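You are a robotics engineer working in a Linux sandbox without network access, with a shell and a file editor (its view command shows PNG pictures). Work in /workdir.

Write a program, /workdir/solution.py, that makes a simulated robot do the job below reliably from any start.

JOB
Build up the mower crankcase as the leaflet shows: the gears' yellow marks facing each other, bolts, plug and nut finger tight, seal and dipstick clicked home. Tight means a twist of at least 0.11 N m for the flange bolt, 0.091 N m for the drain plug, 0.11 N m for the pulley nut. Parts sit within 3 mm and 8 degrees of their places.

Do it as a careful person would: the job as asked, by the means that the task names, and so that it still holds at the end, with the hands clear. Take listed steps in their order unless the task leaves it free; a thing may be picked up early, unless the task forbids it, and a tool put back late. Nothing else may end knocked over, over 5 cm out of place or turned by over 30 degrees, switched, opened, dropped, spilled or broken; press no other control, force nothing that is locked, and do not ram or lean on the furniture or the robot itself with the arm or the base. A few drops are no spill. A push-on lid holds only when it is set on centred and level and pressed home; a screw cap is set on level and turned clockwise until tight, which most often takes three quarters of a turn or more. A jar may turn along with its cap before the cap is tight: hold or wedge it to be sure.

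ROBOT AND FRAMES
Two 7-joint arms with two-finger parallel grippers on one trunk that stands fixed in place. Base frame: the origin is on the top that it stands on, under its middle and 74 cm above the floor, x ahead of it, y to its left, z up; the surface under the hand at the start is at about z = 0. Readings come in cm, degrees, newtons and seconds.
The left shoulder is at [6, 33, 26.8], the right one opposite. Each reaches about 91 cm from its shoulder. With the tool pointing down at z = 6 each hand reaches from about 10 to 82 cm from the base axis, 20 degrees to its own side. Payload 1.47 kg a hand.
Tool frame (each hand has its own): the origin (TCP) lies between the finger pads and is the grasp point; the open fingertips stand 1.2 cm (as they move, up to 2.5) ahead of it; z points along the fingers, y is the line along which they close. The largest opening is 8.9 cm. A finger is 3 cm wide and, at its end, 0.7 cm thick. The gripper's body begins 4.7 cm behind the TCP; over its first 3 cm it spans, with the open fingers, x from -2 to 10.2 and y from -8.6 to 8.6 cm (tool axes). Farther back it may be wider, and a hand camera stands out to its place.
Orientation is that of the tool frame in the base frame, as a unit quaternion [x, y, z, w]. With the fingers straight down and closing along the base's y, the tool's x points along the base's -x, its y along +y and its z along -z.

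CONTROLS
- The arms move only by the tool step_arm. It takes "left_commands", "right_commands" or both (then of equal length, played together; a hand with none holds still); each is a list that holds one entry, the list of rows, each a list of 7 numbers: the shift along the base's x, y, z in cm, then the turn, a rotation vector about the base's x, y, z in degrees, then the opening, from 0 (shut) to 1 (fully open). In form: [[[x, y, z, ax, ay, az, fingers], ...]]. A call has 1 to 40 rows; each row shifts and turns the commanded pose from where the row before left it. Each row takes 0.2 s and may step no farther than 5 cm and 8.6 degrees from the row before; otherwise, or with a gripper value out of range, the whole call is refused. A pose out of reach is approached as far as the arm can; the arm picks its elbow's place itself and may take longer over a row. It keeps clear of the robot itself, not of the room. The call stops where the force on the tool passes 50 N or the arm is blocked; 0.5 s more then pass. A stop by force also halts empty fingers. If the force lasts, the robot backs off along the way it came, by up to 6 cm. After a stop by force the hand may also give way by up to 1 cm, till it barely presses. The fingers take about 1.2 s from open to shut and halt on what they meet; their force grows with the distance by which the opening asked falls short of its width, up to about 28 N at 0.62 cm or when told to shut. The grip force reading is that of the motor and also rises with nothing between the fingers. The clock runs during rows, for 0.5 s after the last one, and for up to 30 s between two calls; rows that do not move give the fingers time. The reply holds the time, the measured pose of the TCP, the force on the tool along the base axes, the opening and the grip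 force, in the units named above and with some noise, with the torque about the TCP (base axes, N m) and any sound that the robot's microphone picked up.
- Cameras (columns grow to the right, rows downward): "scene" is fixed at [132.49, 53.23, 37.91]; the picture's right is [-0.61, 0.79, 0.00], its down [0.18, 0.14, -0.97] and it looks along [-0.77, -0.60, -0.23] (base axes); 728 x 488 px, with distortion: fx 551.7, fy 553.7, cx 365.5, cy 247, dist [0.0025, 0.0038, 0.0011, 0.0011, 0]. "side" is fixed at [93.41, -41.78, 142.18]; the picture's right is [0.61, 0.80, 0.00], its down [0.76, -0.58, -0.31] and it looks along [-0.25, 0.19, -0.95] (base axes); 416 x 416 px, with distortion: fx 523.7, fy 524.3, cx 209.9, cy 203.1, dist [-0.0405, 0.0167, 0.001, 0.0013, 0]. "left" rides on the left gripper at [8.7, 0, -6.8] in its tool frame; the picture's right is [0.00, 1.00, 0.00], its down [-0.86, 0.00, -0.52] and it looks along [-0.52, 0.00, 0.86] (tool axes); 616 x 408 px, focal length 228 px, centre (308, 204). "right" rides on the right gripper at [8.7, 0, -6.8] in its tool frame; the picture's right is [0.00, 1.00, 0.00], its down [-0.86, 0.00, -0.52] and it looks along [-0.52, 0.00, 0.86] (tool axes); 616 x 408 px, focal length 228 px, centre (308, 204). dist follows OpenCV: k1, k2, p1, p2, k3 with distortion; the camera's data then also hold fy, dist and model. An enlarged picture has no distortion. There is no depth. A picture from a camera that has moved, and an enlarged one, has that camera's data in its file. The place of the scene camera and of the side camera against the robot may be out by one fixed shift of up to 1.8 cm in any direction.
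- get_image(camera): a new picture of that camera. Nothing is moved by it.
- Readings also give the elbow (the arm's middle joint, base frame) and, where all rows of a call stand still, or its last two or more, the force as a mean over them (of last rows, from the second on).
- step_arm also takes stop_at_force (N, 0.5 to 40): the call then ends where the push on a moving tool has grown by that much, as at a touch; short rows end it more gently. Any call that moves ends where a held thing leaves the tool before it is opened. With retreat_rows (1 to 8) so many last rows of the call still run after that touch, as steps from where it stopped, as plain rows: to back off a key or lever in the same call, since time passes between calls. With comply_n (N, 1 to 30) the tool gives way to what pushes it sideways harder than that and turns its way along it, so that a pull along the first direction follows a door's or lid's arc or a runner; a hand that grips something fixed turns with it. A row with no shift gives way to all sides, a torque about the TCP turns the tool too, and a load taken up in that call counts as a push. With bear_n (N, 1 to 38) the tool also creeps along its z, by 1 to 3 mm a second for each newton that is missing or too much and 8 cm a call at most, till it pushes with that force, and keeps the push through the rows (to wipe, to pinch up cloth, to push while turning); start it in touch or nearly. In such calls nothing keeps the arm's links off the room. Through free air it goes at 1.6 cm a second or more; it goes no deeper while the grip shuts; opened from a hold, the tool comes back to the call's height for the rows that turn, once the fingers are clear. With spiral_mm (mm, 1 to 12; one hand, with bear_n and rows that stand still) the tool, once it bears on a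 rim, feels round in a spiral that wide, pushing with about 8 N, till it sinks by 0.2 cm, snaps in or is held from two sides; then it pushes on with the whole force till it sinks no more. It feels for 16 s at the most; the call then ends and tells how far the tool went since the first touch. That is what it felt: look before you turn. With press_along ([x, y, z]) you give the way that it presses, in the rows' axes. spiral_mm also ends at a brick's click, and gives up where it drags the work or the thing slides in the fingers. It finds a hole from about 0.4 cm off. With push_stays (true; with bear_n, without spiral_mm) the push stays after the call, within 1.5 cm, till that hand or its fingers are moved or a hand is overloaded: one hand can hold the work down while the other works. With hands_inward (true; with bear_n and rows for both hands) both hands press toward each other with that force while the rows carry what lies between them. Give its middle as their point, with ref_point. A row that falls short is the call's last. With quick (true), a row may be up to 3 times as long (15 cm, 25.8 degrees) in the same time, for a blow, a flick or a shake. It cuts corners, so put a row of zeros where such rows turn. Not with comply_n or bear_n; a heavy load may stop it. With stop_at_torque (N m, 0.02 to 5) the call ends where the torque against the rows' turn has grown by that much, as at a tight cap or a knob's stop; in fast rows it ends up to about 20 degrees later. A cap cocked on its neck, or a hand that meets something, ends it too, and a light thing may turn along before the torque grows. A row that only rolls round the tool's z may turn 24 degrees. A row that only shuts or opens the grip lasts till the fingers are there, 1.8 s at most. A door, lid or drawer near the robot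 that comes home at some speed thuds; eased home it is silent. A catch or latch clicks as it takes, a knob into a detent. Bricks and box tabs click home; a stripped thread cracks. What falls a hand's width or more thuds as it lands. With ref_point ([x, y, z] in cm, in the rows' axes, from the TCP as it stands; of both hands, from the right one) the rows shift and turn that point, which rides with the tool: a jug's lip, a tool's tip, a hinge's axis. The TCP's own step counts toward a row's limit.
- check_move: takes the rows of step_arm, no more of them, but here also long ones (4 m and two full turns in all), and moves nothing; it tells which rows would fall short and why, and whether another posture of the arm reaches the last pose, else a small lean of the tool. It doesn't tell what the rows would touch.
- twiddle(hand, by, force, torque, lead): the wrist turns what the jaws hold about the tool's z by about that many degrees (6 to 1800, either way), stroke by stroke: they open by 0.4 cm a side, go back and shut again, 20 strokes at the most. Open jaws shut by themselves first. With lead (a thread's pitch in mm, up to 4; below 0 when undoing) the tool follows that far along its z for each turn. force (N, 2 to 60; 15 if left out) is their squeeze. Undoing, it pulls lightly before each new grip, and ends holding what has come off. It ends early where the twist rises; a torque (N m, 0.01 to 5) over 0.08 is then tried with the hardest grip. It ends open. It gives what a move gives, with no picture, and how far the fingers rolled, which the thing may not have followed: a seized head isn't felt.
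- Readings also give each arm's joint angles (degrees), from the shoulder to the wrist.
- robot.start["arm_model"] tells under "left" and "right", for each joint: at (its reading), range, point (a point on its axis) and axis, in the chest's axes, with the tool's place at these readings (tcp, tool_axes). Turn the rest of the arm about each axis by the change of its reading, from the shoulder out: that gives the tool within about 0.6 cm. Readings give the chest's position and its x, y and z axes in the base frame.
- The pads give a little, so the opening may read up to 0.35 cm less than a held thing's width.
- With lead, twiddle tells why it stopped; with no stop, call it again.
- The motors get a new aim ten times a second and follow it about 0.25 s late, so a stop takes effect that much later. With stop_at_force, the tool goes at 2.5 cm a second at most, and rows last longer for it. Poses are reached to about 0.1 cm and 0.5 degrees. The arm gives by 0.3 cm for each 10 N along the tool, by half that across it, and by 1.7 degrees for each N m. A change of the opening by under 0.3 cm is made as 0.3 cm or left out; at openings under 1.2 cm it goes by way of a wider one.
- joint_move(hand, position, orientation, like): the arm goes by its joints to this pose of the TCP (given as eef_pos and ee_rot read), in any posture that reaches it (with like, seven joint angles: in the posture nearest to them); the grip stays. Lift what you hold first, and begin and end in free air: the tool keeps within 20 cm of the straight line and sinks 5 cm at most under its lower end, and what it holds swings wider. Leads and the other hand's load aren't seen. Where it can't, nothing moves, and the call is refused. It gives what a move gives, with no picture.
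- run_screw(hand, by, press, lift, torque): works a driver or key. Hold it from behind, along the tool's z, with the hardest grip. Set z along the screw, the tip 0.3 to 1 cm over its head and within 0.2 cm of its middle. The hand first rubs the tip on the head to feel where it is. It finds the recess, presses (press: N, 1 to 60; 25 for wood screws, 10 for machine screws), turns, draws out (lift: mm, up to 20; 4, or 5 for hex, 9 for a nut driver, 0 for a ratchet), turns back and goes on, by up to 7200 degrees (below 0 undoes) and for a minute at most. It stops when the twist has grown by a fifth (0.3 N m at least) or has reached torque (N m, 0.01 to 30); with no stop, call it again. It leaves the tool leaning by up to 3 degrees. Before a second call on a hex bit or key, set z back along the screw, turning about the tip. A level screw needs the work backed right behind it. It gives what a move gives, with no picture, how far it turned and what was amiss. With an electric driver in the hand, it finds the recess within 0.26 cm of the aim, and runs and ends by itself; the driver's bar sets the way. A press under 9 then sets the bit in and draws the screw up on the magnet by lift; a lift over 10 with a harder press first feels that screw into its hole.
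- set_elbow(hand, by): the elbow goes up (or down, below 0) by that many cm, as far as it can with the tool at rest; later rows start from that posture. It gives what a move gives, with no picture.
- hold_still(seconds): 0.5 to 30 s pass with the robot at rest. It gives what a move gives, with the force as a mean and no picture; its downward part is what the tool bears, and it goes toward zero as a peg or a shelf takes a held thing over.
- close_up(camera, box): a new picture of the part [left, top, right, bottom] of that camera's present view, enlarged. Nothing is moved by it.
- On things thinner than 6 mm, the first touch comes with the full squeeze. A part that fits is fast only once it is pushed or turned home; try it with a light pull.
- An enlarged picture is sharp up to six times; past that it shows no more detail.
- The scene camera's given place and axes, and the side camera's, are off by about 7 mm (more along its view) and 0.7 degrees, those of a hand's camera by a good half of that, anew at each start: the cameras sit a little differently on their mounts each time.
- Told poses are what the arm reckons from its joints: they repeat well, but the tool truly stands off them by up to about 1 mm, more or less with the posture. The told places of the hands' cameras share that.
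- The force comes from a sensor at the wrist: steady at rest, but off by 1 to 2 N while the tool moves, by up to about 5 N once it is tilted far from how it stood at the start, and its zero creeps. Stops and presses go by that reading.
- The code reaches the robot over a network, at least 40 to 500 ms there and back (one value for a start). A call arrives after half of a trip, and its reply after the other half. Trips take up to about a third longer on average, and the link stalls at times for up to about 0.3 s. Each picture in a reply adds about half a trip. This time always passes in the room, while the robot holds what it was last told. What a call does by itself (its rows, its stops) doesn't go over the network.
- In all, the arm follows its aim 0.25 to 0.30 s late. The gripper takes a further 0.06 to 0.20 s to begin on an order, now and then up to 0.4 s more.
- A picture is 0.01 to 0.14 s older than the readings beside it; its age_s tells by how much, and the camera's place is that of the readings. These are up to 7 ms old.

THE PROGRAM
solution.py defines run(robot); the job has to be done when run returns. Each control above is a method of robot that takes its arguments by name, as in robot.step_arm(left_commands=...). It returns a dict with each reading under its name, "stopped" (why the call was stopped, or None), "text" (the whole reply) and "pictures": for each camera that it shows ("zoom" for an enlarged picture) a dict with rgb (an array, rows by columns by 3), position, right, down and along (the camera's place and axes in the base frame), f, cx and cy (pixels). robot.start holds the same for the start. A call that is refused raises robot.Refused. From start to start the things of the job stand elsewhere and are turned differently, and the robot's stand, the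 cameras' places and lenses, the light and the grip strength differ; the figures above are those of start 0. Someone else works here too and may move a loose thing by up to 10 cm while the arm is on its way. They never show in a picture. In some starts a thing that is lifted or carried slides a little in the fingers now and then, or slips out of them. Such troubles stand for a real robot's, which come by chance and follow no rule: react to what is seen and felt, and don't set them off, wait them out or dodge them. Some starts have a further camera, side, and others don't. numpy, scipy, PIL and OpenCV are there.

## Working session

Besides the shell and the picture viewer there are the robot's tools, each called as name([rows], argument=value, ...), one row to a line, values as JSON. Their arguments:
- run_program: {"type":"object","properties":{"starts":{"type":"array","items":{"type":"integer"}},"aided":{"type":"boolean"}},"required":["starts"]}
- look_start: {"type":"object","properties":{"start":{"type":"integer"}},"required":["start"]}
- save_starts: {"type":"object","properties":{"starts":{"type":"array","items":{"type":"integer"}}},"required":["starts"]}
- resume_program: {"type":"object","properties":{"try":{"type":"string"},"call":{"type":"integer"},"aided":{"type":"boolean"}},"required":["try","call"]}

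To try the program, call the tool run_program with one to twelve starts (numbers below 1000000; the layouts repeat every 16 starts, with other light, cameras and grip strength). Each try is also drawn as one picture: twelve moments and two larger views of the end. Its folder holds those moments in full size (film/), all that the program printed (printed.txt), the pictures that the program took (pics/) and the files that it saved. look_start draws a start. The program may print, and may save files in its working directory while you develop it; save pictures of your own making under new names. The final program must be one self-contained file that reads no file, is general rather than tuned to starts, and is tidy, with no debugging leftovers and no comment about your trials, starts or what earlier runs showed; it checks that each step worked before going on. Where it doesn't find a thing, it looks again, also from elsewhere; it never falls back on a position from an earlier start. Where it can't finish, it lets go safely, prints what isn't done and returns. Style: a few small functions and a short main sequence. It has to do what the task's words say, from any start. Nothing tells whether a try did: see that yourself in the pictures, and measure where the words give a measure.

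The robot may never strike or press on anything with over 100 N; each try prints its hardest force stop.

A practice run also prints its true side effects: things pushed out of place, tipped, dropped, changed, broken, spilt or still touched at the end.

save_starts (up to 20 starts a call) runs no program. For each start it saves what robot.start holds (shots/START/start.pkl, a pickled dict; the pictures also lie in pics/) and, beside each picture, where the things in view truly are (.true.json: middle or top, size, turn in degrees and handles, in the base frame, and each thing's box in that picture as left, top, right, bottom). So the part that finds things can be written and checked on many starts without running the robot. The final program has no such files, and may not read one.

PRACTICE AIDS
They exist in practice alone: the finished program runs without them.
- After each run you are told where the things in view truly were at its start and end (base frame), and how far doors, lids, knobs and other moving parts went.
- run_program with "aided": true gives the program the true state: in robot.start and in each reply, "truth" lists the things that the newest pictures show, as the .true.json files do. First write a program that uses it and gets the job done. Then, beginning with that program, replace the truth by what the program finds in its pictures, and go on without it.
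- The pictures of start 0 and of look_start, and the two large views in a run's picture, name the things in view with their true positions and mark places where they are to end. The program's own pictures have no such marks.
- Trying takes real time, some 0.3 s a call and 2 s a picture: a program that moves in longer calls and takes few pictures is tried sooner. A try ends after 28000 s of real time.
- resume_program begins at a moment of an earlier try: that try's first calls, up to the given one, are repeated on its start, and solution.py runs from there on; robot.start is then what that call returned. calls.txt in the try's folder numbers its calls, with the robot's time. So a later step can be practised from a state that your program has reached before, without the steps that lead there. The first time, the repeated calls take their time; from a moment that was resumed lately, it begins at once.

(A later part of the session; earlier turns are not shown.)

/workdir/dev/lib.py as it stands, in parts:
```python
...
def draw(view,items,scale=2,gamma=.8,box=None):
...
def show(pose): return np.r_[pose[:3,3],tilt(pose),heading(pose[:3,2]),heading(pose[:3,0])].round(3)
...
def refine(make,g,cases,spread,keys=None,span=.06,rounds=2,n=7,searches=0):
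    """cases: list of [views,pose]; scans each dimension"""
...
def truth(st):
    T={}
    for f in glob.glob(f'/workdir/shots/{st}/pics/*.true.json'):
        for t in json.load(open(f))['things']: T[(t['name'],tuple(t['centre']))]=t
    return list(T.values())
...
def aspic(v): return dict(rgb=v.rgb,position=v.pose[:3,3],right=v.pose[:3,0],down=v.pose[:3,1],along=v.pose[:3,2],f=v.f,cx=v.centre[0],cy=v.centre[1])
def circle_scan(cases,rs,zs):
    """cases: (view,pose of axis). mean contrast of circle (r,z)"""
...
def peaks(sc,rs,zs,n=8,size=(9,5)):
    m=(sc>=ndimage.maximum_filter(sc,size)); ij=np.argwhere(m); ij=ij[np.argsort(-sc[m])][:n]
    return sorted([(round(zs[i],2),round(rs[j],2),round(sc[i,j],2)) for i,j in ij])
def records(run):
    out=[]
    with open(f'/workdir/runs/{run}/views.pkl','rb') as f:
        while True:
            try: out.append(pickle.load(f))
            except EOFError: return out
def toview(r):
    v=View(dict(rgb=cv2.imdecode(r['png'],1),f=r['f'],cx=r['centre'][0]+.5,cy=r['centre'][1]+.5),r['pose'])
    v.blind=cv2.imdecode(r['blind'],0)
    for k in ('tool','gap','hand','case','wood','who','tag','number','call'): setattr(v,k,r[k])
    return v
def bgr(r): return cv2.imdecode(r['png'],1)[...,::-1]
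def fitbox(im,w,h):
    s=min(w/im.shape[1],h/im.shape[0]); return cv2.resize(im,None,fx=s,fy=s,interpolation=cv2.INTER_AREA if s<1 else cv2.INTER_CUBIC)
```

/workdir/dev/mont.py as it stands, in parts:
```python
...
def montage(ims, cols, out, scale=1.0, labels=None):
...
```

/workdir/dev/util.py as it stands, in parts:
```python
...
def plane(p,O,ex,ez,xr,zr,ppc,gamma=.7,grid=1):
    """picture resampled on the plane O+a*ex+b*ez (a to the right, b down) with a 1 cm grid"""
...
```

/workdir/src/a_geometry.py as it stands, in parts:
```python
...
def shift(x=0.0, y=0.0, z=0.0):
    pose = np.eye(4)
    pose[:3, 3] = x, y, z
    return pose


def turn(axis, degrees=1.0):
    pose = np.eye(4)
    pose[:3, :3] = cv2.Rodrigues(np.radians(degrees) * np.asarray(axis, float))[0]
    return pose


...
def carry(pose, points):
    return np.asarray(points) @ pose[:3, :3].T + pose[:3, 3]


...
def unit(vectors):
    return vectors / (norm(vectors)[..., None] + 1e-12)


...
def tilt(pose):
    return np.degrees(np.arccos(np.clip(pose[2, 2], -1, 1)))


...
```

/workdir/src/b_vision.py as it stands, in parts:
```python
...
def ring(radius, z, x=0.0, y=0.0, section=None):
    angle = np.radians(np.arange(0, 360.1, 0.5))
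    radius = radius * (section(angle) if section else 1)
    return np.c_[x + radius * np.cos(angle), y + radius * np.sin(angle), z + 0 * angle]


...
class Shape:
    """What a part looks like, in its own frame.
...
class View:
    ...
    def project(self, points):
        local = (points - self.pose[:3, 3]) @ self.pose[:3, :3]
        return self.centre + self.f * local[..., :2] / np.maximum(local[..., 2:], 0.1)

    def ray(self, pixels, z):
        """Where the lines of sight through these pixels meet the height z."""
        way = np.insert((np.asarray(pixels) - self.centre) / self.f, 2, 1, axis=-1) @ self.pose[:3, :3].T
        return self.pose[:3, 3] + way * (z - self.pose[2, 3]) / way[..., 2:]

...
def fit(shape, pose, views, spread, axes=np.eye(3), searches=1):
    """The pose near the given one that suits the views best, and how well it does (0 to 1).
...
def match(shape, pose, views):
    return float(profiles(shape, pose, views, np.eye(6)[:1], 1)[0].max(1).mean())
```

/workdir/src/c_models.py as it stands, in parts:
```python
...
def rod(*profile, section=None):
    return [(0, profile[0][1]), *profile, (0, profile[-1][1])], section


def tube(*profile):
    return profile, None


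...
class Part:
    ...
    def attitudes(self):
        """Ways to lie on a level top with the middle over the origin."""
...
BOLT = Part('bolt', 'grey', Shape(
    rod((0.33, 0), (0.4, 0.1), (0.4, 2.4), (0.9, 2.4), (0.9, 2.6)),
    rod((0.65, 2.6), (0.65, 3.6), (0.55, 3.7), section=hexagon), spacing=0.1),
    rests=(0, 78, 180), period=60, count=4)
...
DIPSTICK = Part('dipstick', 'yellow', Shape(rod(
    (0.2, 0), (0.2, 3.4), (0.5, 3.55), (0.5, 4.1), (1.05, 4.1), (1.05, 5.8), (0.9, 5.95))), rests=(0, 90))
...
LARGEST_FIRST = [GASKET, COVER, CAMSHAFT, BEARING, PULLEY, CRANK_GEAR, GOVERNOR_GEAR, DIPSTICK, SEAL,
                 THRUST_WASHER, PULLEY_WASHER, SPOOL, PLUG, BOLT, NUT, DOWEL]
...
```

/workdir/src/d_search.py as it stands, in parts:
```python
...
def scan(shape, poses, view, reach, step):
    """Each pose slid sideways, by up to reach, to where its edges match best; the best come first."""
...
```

View /tmp/m.png

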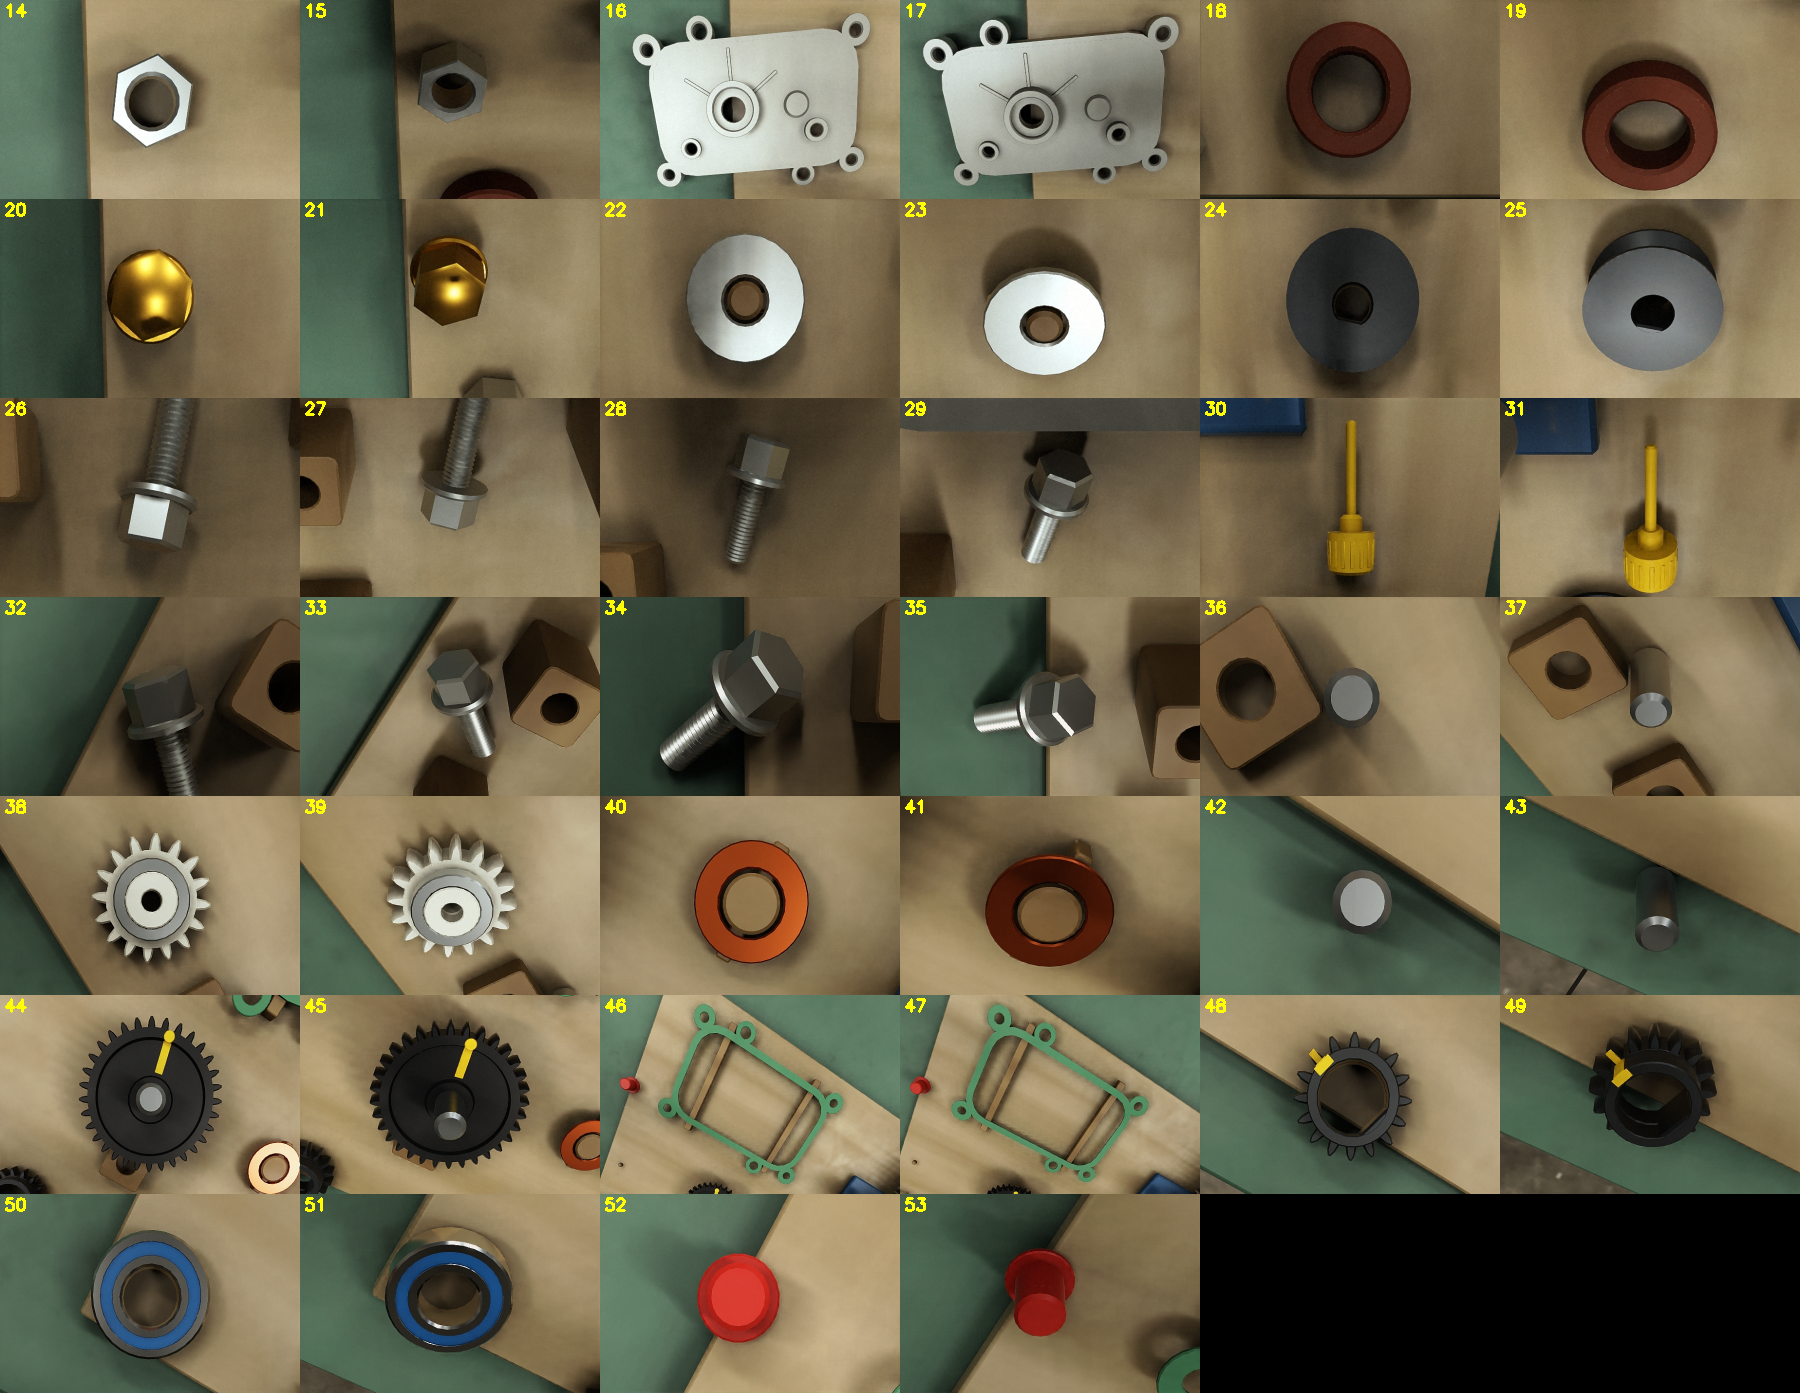

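```bash
cd /workdir; cat > /tmp/a.py <<'E'
import sys; sys.path.insert(0,'/workdir/dev')
from lib import *
R={r['number']:r for r in records('008_start0') if r['kind']=='view'}
P={p.name:p for p in LARGEST_FIRST}
for name,n,z in [('seal',18,1),('pulley washer',22,1.9),('pulley',24,1),('dowel',36,1),('dowel',42,0),('governor gear',38,1),('thrust washer',40,1.9),('camshaft',44,1),('crank gear',48,1),('bearing',50,1),('governor spool',52,1),('drain plug',20,1),('nut',14,1)]:
    V=[toview(R[n]),toview(R[n+1])]; p=P[name]; t=R[n]['tag']; m=carry(t[1],P[t[0]].middle)
    pose=shift(m[0],m[1],z)
    best=max((fit(p.shape,pose@turn(Z,a),V,(.3,.3,.1,0,0,2 if p.period else 0),searches=2) for a in np.arange(0,max(p.period,1),4)),key=lambda e:e[1])
    pose=shift(*best[0][:2,3],z)
    rs=np.arange(.2,p.radius+.3,.01); zs=np.arange(-.2,p.height+.5,.02)
    sc=circle_scan([(v,pose) for v in V],rs,zs)
    print(name,show(best[0]),round(best[1],2)); print('   ',[tuple(map(float,q)) for q in peaks(sc,rs,zs,9,(15,7))])
E
python3 /tmp/a.py
```

```text
seal [57.975 28.146  0.981  0.     0.     0.   ] 0.41
    [(-0.1, 0.95, 0.23), (0.14, 1.08, 0.23), (0.18, 1.61, 0.22), (0.9, 0.86, 0.21), (0.96, 1.71, 0.23), (1.04, 1.04, 0.21), (1.06, 1.48, 0.23), (1.06, 1.62, 0.2), (1.08, 0.94, 0.26)]
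pulley washer [54.492 23.069  1.823  0.     0.     0.   ] 0.71
    [(-0.2, 0.33, 0.27), (-0.06, 0.42, 0.35), (-0.04, 1.47, 0.34), (0.18, 0.57, 0.68), (0.28, 1.46, 0.58), (0.32, 0.49, 0.55), (0.38, 0.35, 0.42), (0.78, 0.58, 0.37), (0.78, 1.41, 0.32)]
pulley [42.48  10.804  1.042  0.     0.     0.   ] 0.78
    [(-0.2, 0.91, 0.25), (0.72, 0.82, 0.25), (0.9, 2.91, 0.29), (1.12, 0.73, 0.24), (1.76, 0.7, 0.39), (1.88, 0.77, 0.49), (2.04, 2.7, 0.58), (2.06, 0.85, 0.7), (2.24, 0.75, 0.36)]
dowel [ 60.568 -17.707   0.999   0.      0.      0.   ] 0.72
    [(-0.16, 0.37, 0.19), (0.12, 0.51, 0.2), (0.36, 0.63, 0.16), (0.92, 0.37, 0.18), (1.12, 0.58, 0.15), (1.56, 0.37, 0.19), (2.06, 0.38, 0.36), (2.26, 0.5, 0.53), (2.4, 0.37, 0.67)]
dowel [ 66.411 -28.903  -0.025   0.      0.      0.   ] 0.56
    [(-0.2, 0.34, 0.18), (0.1, 0.52, 0.21), (0.82, 0.5, 0.19), (1.06, 0.34, 0.18), (1.18, 0.49, 0.17), (2.0, 0.35, 0.24), (2.08, 0.41, 0.24), (2.24, 0.5, 0.32), (2.36, 0.37, 0.33)]
governor gear [ 61.839 -23.427   0.984   0.      0.     -0.837] 0.79
    [(0.24, 0.33, 0.6), (0.58, 1.31, 0.49), (0.7, 1.25, 0.52), (0.82, 0.34, 0.55), (0.92, 1.28, 0.5), (1.32, 1.25, 0.69), (1.36, 0.84, 0.79), (1.38, 1.2, 0.69), (1.4, 0.33, 0.84)]
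thrust washer [ 54.508 -26.424   1.89    0.      0.      0.   ] 0.83
    [(-0.2, 0.76, 0.31), (-0.04, 1.84, 0.17), (0.04, 0.76, 0.33), (0.14, 0.98, 0.6), (0.18, 1.7, 0.77), (0.24, 0.85, 0.7), (0.34, 0.75, 0.44), (0.5, 0.98, 0.48), (0.68, 1.37, 0.09)]
camshaft [ 54.994 -35.524   1.065   0.      0.      0.587] 0.8
    [(3.2, 2.98, 0.52), (3.52, 1.2, 0.62), (3.52, 2.8, 0.73), (3.7, 1.1, 0.59), (3.7, 2.9, 0.76), (3.92, 1.17, 0.51), (4.0, 2.73, 0.56), (5.84, 0.7, 0.7), (6.1, 0.52, 0.58)]
crank gear [ 64.795 -40.409   0.985   0.      0.      6.363] 0.66
    [(0.44, 1.25, 0.38), (0.88, 1.21, 0.41), (0.94, 1.11, 0.38), (1.04, 1.51, 0.44), (1.18, 1.21, 0.43), (1.8, 1.17, 0.58), (1.82, 1.44, 0.62), (2.28, 1.13, 0.42), (2.28, 1.39, 0.42)]
bearing [ 63.803 -48.935   1.041   0.      0.      0.   ] 0.72
    [(0.5, 1.34, 0.38), (0.56, 1.73, 0.42), (0.78, 1.71, 0.4), (1.14, 0.98, 0.38), (1.16, 1.97, 0.53), (1.24, 1.67, 0.63), (1.26, 1.27, 0.62), (1.28, 1.03, 0.41), (1.68, 1.62, 0.41)]
governor spool [ 46.504 -50.844   0.977   0.      0.      0.   ] 0.58
    [(0.1, 0.56, 0.18), (0.18, 0.9, 0.61), (1.26, 0.54, 0.28), (1.44, 0.8, 0.36), (1.56, 0.53, 0.37), (1.7, 0.79, 0.3), (1.72, 0.62, 0.46), (1.84, 0.52, 0.44), (1.98, 0.77, 0.3)]
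drain plug [64.322 24.297  1.12   0.     0.    18.591] 0.61
    [(-0.16, 0.45, 0.19), (-0.16, 1.02, 0.34), (0.18, 1.0, 0.32), (0.88, 0.97, 0.46), (1.12, 0.95, 0.45), (1.46, 1.11, 0.17), (1.82, 0.95, 0.3), (2.02, 0.87, 0.41), (2.3, 0.92, 0.28)]
nut [62.874 29.384  0.962  0.     0.    52.896] 0.53
    [(-0.08, 0.62, 0.32), (0.1, 0.52, 0.33), (0.52, 0.52, 0.36), (0.88, 0.61, 0.37), (1.02, 0.53, 0.52), (1.06, 0.86, 0.31), (1.1, 0.62, 0.59), (1.28, 0.52, 0.38), (1.48, 0.6, 0.44)]
```

```bash
cd /workdir; cat > /tmp/a.py <<'E'
import sys; sys.path.insert(0,'/workdir/dev')
from lib import *
R={r['number']:r for r in records('008_start0') if r['kind']=='view'}
P={p.name:p for p in LARGEST_FIRST}
ims=[]
for n,c,z in [(28,(50.4,4.9),1.7),(30,(40.3,-2.4),1.9)]:
    V=[toview(R[n]),toview(R[n+1])]
    p=BOLT if n==28 else DIPSTICK
    poses=[shift(*c,1)@a@turn(Z,r) for a in p.attitudes() if 45<tilt(a)<135 for r in ((0,20,40) if n==28 else (0,))]
    best=max((fit(p.shape,q,V,(.3,.3,.2,5,5,5),searches=2) for q in scan(p.shape,poses,V[0],1,.1)[:4]),key=lambda e:e[1])
    T=best[0]; print(show(T),best[1])
    for v in V:
        ez=T[:3,2]; ex=unit(np.cross(ez,v.pose[:3,3]-T[:3,3]))
        ims.append(plane(aspic(v),T[:3,3],ez,ex,(-.5,7),(-1.5,1.5),120,.6,.5))
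montage(ims,2,'/tmp/m.png')
E
python3 /tmp/a.py
```

```text
[  50.881    6.674    1.306   77.829 -104.839  -46.521] 0.5080116391181946
[ 40.26    1.371   2.004  90.229 -88.444  94.994] 0.4247860014438629
```

View /tmp/m.png

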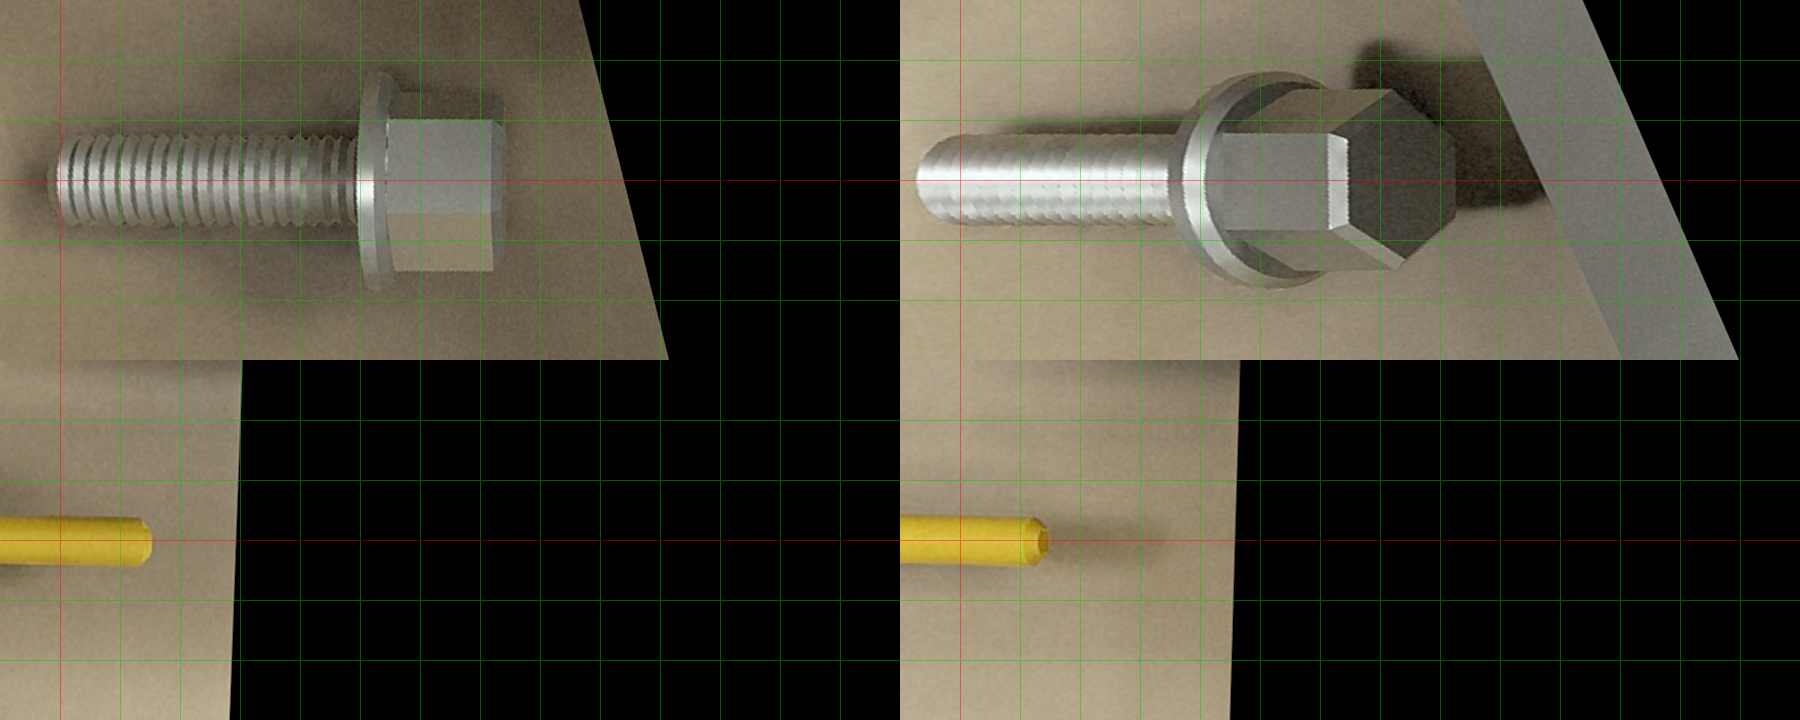

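```bash
cd /workdir; cat > /tmp/a.py <<'E'
import sys; sys.path.insert(0,'/workdir/dev')
from lib import *
R={r['number']:r for r in records('008_start0') if r['kind']=='view'}
ims=[]
V=[toview(R[30]),toview(R[31])]
T,s=fit(DIPSTICK.shape,R[30]['tag'][1],V,(.4,.4,.4,5,5,5),searches=2); print(show(T),s)
for v in V:
    ez=T[:3,2]; ex=unit(np.cross(ez,v.pose[:3,3]-T[:3,3]))
    ims.append(plane(aspic(v),T[:3,3],ez,ex,(-.5,7),(-1.5,1.5),120,.6,.5))
montage(ims,2,'/tmp/m.png')
R=[r for r in records('008_start4') if r['kind']=='view'][14:]
montage([fitbox(bgr(r),300,260) for r in R],6,'/tmp/m2.png',labels=[r['number'] for r in R])
E
python3 /tmp/a.py
```

```text
[40.265  0.566  1.235 89.566 90.314 97.636] 0.6179746389389038
```

View /tmp/m.png

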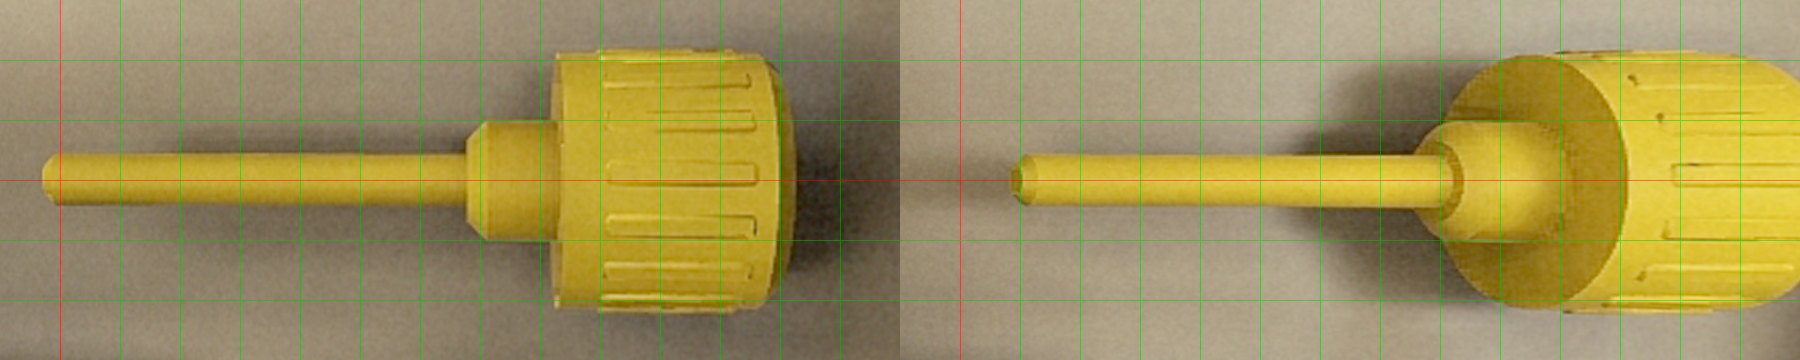

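View /tmp/m2.png

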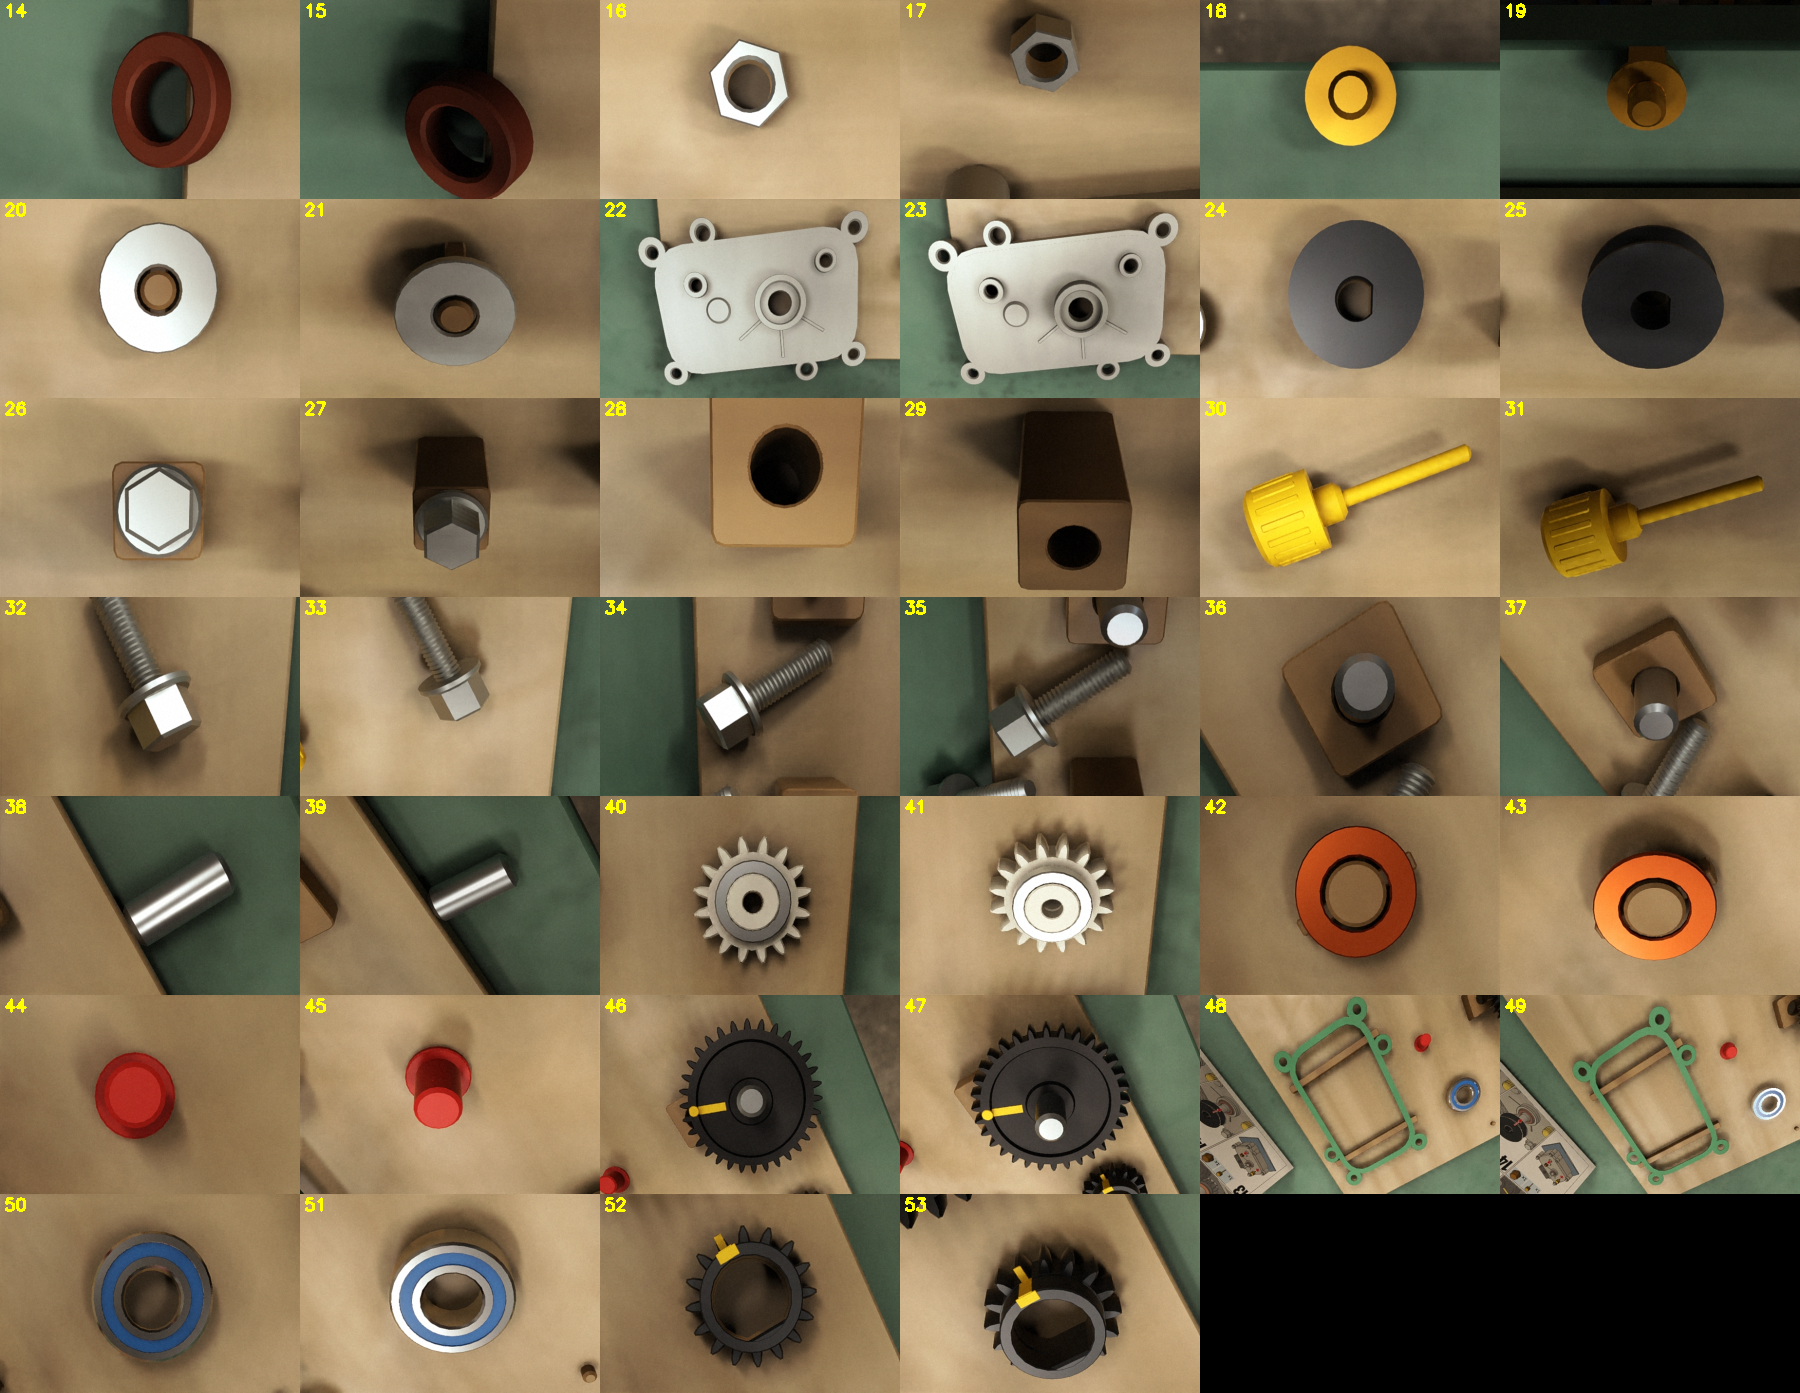

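```bash
cd /workdir; cat > /tmp/a.py <<'E'
import sys; sys.path.insert(0,'/workdir/dev')
import os; os.environ['OMP_NUM_THREADS']=os.environ['OPENBLAS_NUM_THREADS']='1'
from lib import *
cv2.setNumThreads(1)
print({t['name']:(t['size'],t['centre'][2]) for t in truth(4)})
R0={r['number']:r for r in records('008_start0') if r['kind']=='view'}
R4={r['number']:r for r in records('008_start4') if r['kind']=='view'}
P={p.name:p for p in LARGEST_FIRST}
def case(R,n,p,floor,rests,spread=(.3,.3,.2,5,5,5),shape=None):
    V=[toview(R[n]),toview(R[n+1])]; shape=shape or p.shape
    c=V[0].ray(np.array([308,204.]),floor+p.height/2)
    old=p.rests; p.rests=rests
    poses=[shift(c[0],c[1],floor)@a@turn(Z,r) for a in p.attitudes() for r in ((0,20,40) if p.period==60 and 45<tilt(a)<135 else (0,))]; p.rests=old
    best=max((fit(shape,q,V,spread,searches=2) for q in scan(shape,poses,V[0],2,.08)[:5]),key=lambda e:e[1])
    return [V,best[0]]
M={}
M['bolt']=(lambda g:Shape(rod((.3,0),(g['r'],.1),(g['r'],g['L']),(g['R'],g['L']),(g['R'],g['L2'])),rod((g['f'],g['L2']),(g['f'],g['c']),(g['f2'],g['h']),section=hexagon),spacing=.06),
  dict(r=.39,L=2.55,R=.9,L2=2.7,f=.65,c=3.62,f2=.58,h=3.7),[(R0,28,1,(78,)),(R0,34,.4,(55,)),(R4,34,1,(78,)),(R4,26,1.05,(0,)),(R0,32,1,(78,))])
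M['dipstick']=(lambda g:Shape(rod((.11,0),(g['r'],.1),(g['r'],g['a']),(.36,g['a']),(g['n'],g['a']+.14),(g['n'],g['b']),(g['R'],g['b']),(g['R'],g['c']),(g['R2'],g['h'])),spacing=.06),
  dict(r=.21,a=3.55,n=.5,b=4.3,R=1.06,c=6.06,R2=.9,h=6.22),[(R0,30,1,(90,)),(R4,30,1,(90,))])
M['drain plug']=(lambda g:Shape(rod((g['r0'],0),(g['r'],.12),(g['r'],g['a']),(g['R'],g['a']),(g['R'],g['b'])),rod((g['f'],g['b']),(g['f'],g['h']),section=hexagon),spacing=.06),
  dict(r0=.4,r=.5,a=.85,R=1.0,b=1.05,f=.78,h=2.05),[(R0,20,1.1,(0,)),(R4,18,0,(180,))])
M['nut']=(lambda g:Shape(rod((g['f'],0),(g['f'],g['h']),section=hexagon),lines=[ring(g['r'],g['h']),ring(g['r2'],g['h2'])],spacing=.05),dict(f=.85,h=1.05,r=.6,r2=.53,h2=.98),[(R0,14,1,(0,)),(R4,16,1,(0,))])
M['seal']=(lambda g:Shape(tube((g['r'],0),(g['R'],0),(g['R'],g['c']),(g['R2'],g['h']),(g['r2'],g['h']),(g['r'],g['c2'])),spacing=.08),dict(r=.96,R=1.72,c=.92,R2=1.6,h=1.03,r2=1.05,c2=.93),[(R0,18,1,(0,)),(R4,14,0,(30,))])
M['pulley']=(lambda g:Shape(rod((g['R'],0),(g['R'],g['t']),(1.9,.8),(1.9,1.2),(g['R'],g['t2']),(g['R'],g['h'])),lines=[ring(g['r'],g['h'])],spacing=.1),dict(R=2.7,t=.2,t2=1.8,h=2.0,r=.85),[(R0,24,1,(0,)),(R4,24,1,(0,))])
M['governor spool']=(lambda g:Shape(rod((g['R'],0),(g['R'],g['t']),(g['r'],g['t']),(g['r'],g['c']),(g['r2'],g['h'])),spacing=.06),dict(R=.9,t=.2,r=.63,c=1.7,r2=.53,h=1.8),[(R0,52,1,(0,)),(R4,44,1,(0,))])
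def one(name):
    make,g,L=M[name]; p=P[name]
    C=[case(R,n,p,f,rests,shape=make(g)) for R,n,f,rests in L]
    refine(make,g,C,(.1,.1,.1,2,2,2),span=.09,rounds=3)
    S=make(g); ims=[]
    for V,T in C:
        for v in V:
            u=v.project(carry(T,S.marks[:,:3])); ims.append(fitbox(draw(v,[(S,T)],1,.6,box=(*(u.min(0)-15),*(u.max(0)+15))),250,250))
    return f"{name} {g} "+' '.join(f'{show(T)[2:4]} {match(S,T,V):.2f}' for V,T in C),ims
from multiprocessing import Pool
ims=[]
for l,im in Pool(2).imap(one,list(M)): print(l); ims+=im
montage(ims,7,'/tmp/m.png')
E
time python3 /tmp/a.py
```

```text
{'crank gear': ([4.0, 4.0, 1.8], 1.9), 'camshaft': ([7.6, 7.6, 6.0], 4.0), 'governor gear': ([3.9, 3.9, 1.4], 1.7), 'governor spool': ([1.8, 1.8, 1.8], 1.9), 'thrust washer': ([3.4, 3.4, 0.2], 2.0), 'crank bearing': ([4.0, 4.0, 1.2], 1.6), 'dowel pin': ([1.0, 1.0, 2.4], 2.2), 'case gasket': ([19.2, 14.3, 0.2], 2.1), 'sump cover': ([19.2, 14.3, 3.1], 2.6), 'drive pulley': ([5.4, 5.4, 2.0], 2.0), 'pulley washer': ([3.0, 3.0, 0.3], 2.1), 'flange bolt': ([1.8, 1.8, 3.7], 3.1)}
bolt {'r': 0.376, 'L': 2.583, 'R': 0.9, 'L2': 2.707, 'f': 0.654, 'c': 3.612, 'f2': 0.575, 'h': 3.694} [ 1.349 78.477] 0.56 [ 0.262 54.915] 0.69 [ 1.263 78.463] 0.44 [1.145 0.46 ] 0.49 [ 1.366 78.264] 0.53
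dipstick {'r': 0.201, 'a': 3.644, 'n': 0.456, 'b': 4.347, 'R': 1.014, 'c': 6.068, 'R2': 0.877, 'h': 6.213} [ 1.558 87.208] 0.64 [ 1.978 90.509] 0.58
drain plug {'r0': 0.396, 'r': 0.474, 'a': 0.883, 'R': 1.001, 'b': 1.003, 'f': 0.794, 'h': 2.073} [0.995 0.271] 0.79 [  2.297 177.315] 0.56
nut {'f': 0.826, 'h': 1.036, 'r': 0.615, 'r2': 0.53, 'h2': 0.986} [1.1   3.015] 0.73 [1.124 2.887] 0.50
seal {'r': 0.964, 'R': 1.627, 'c': 0.784, 'R2': 1.599, 'h': 1.033, 'r2': 0.957, 'c2': 1.021} [0.94  1.109] 0.74 [ 0.541 32.984] 0.41
pulley {'R': 2.697, 't': 0.16, 't2': 1.788, 'h': 2.01, 'r': 0.845} [1.04  0.397] 0.79 [0.977 0.189] 0.64
governor spool {'R': 0.899, 't': 0.153, 'r': 0.616, 'c': 1.681, 'r2': 0.518, 'h': 1.799} [1.04  0.229] 0.76 [0.987 0.134] 0.80
real	0m17.678s
user	0m29.173s
sys	0m1.362s
```

View /tmp/m.png

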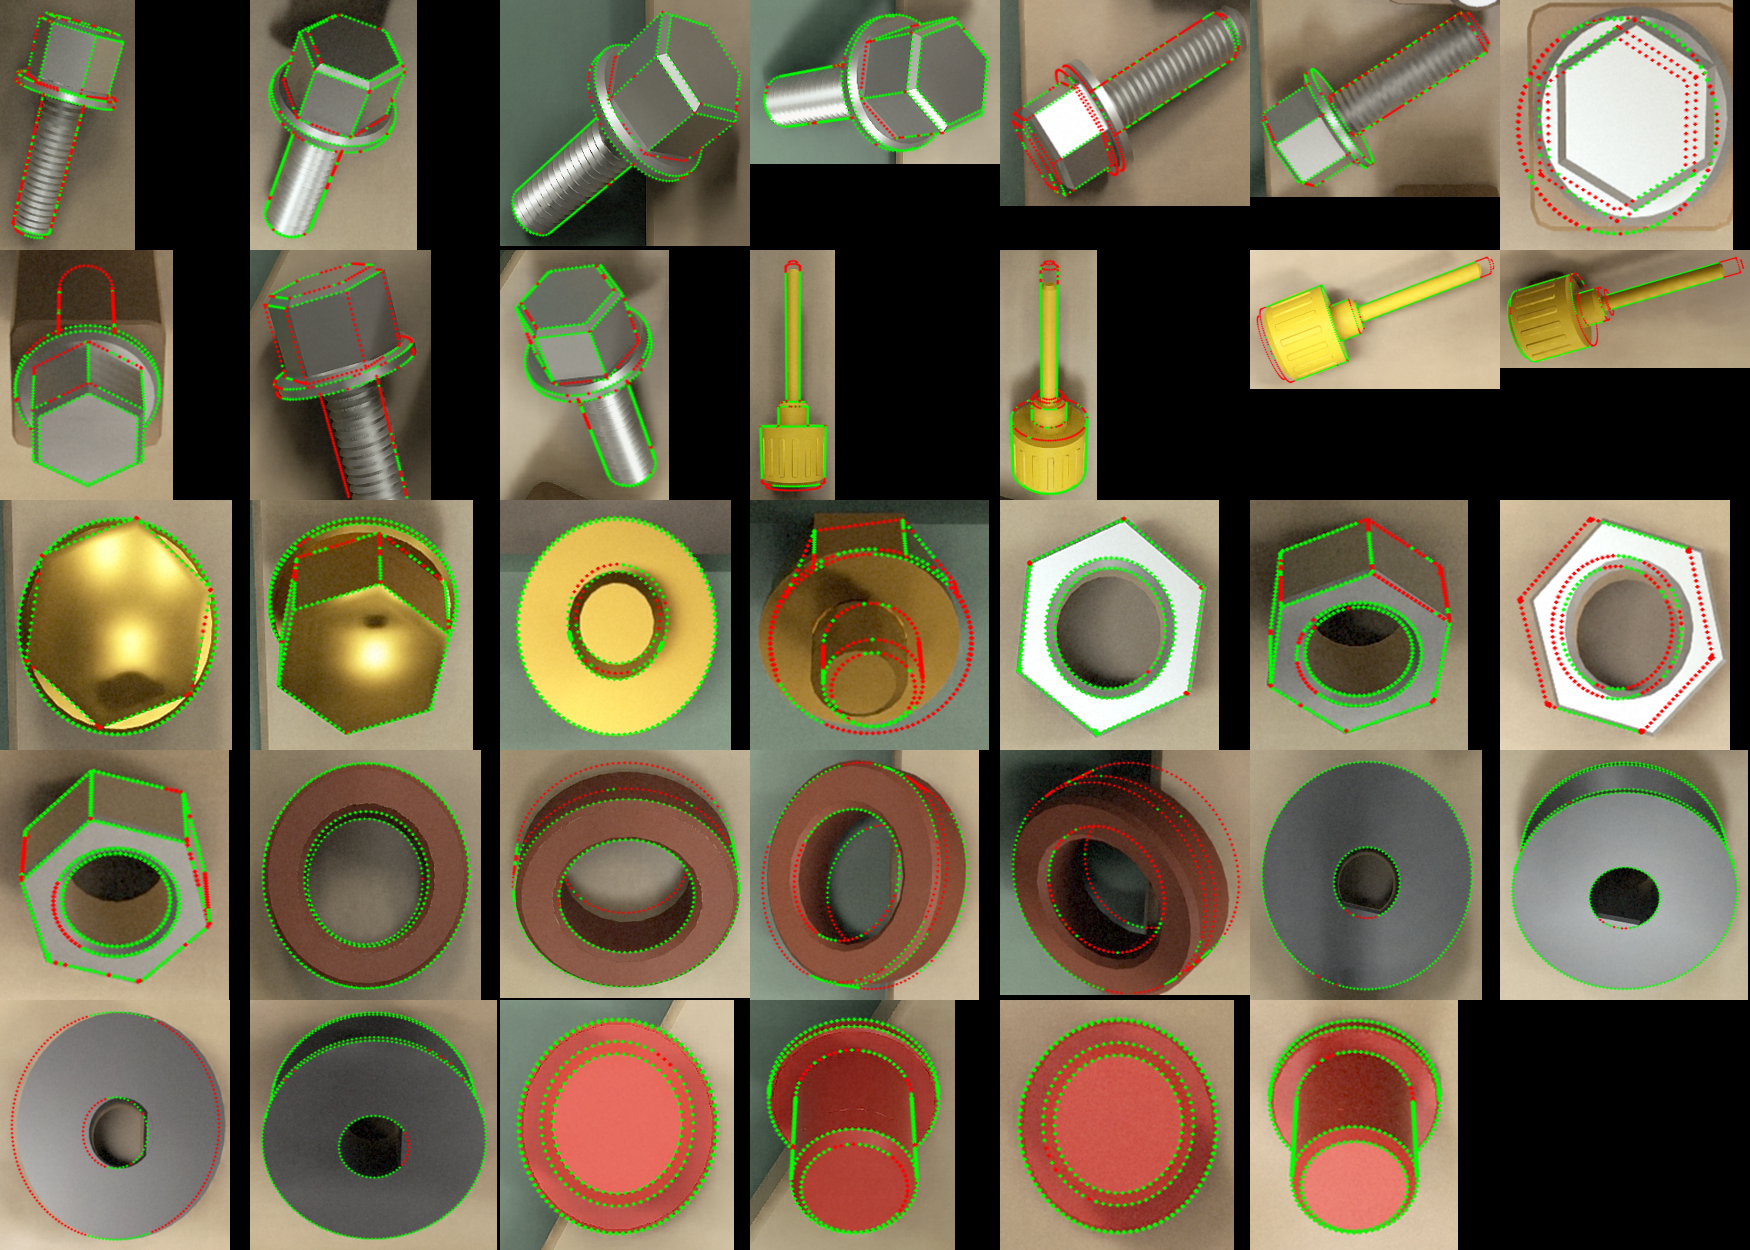

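```bash
cd /workdir; grep '^case' runs/008_start4/out.txt; cat > /tmp/a.py <<'E'
import sys; sys.path.insert(0,'/workdir/dev')
from lib import *
R0={r['number']:r for r in records('008_start0') if r['kind']=='view'}
R4={r['number']:r for r in records('008_start4') if r['kind']=='view'}
g=lambda r:(255*(bgr(r)/255.)**.55).astype('u1')[:,100:520]
montage([g(R0[18]),g(R0[19]),g(R4[14]),g(R4[15]),g(R4[52]),g(R4[53]),g(R4[18]),g(R4[19])],4,'/tmp/m.png')
E
python3 /tmp/a.py
```

```text
case [49.53  4.98  0.    0.    0.   -1.04] [49.55  4.94  0.    0.    0.   -0.26]
```

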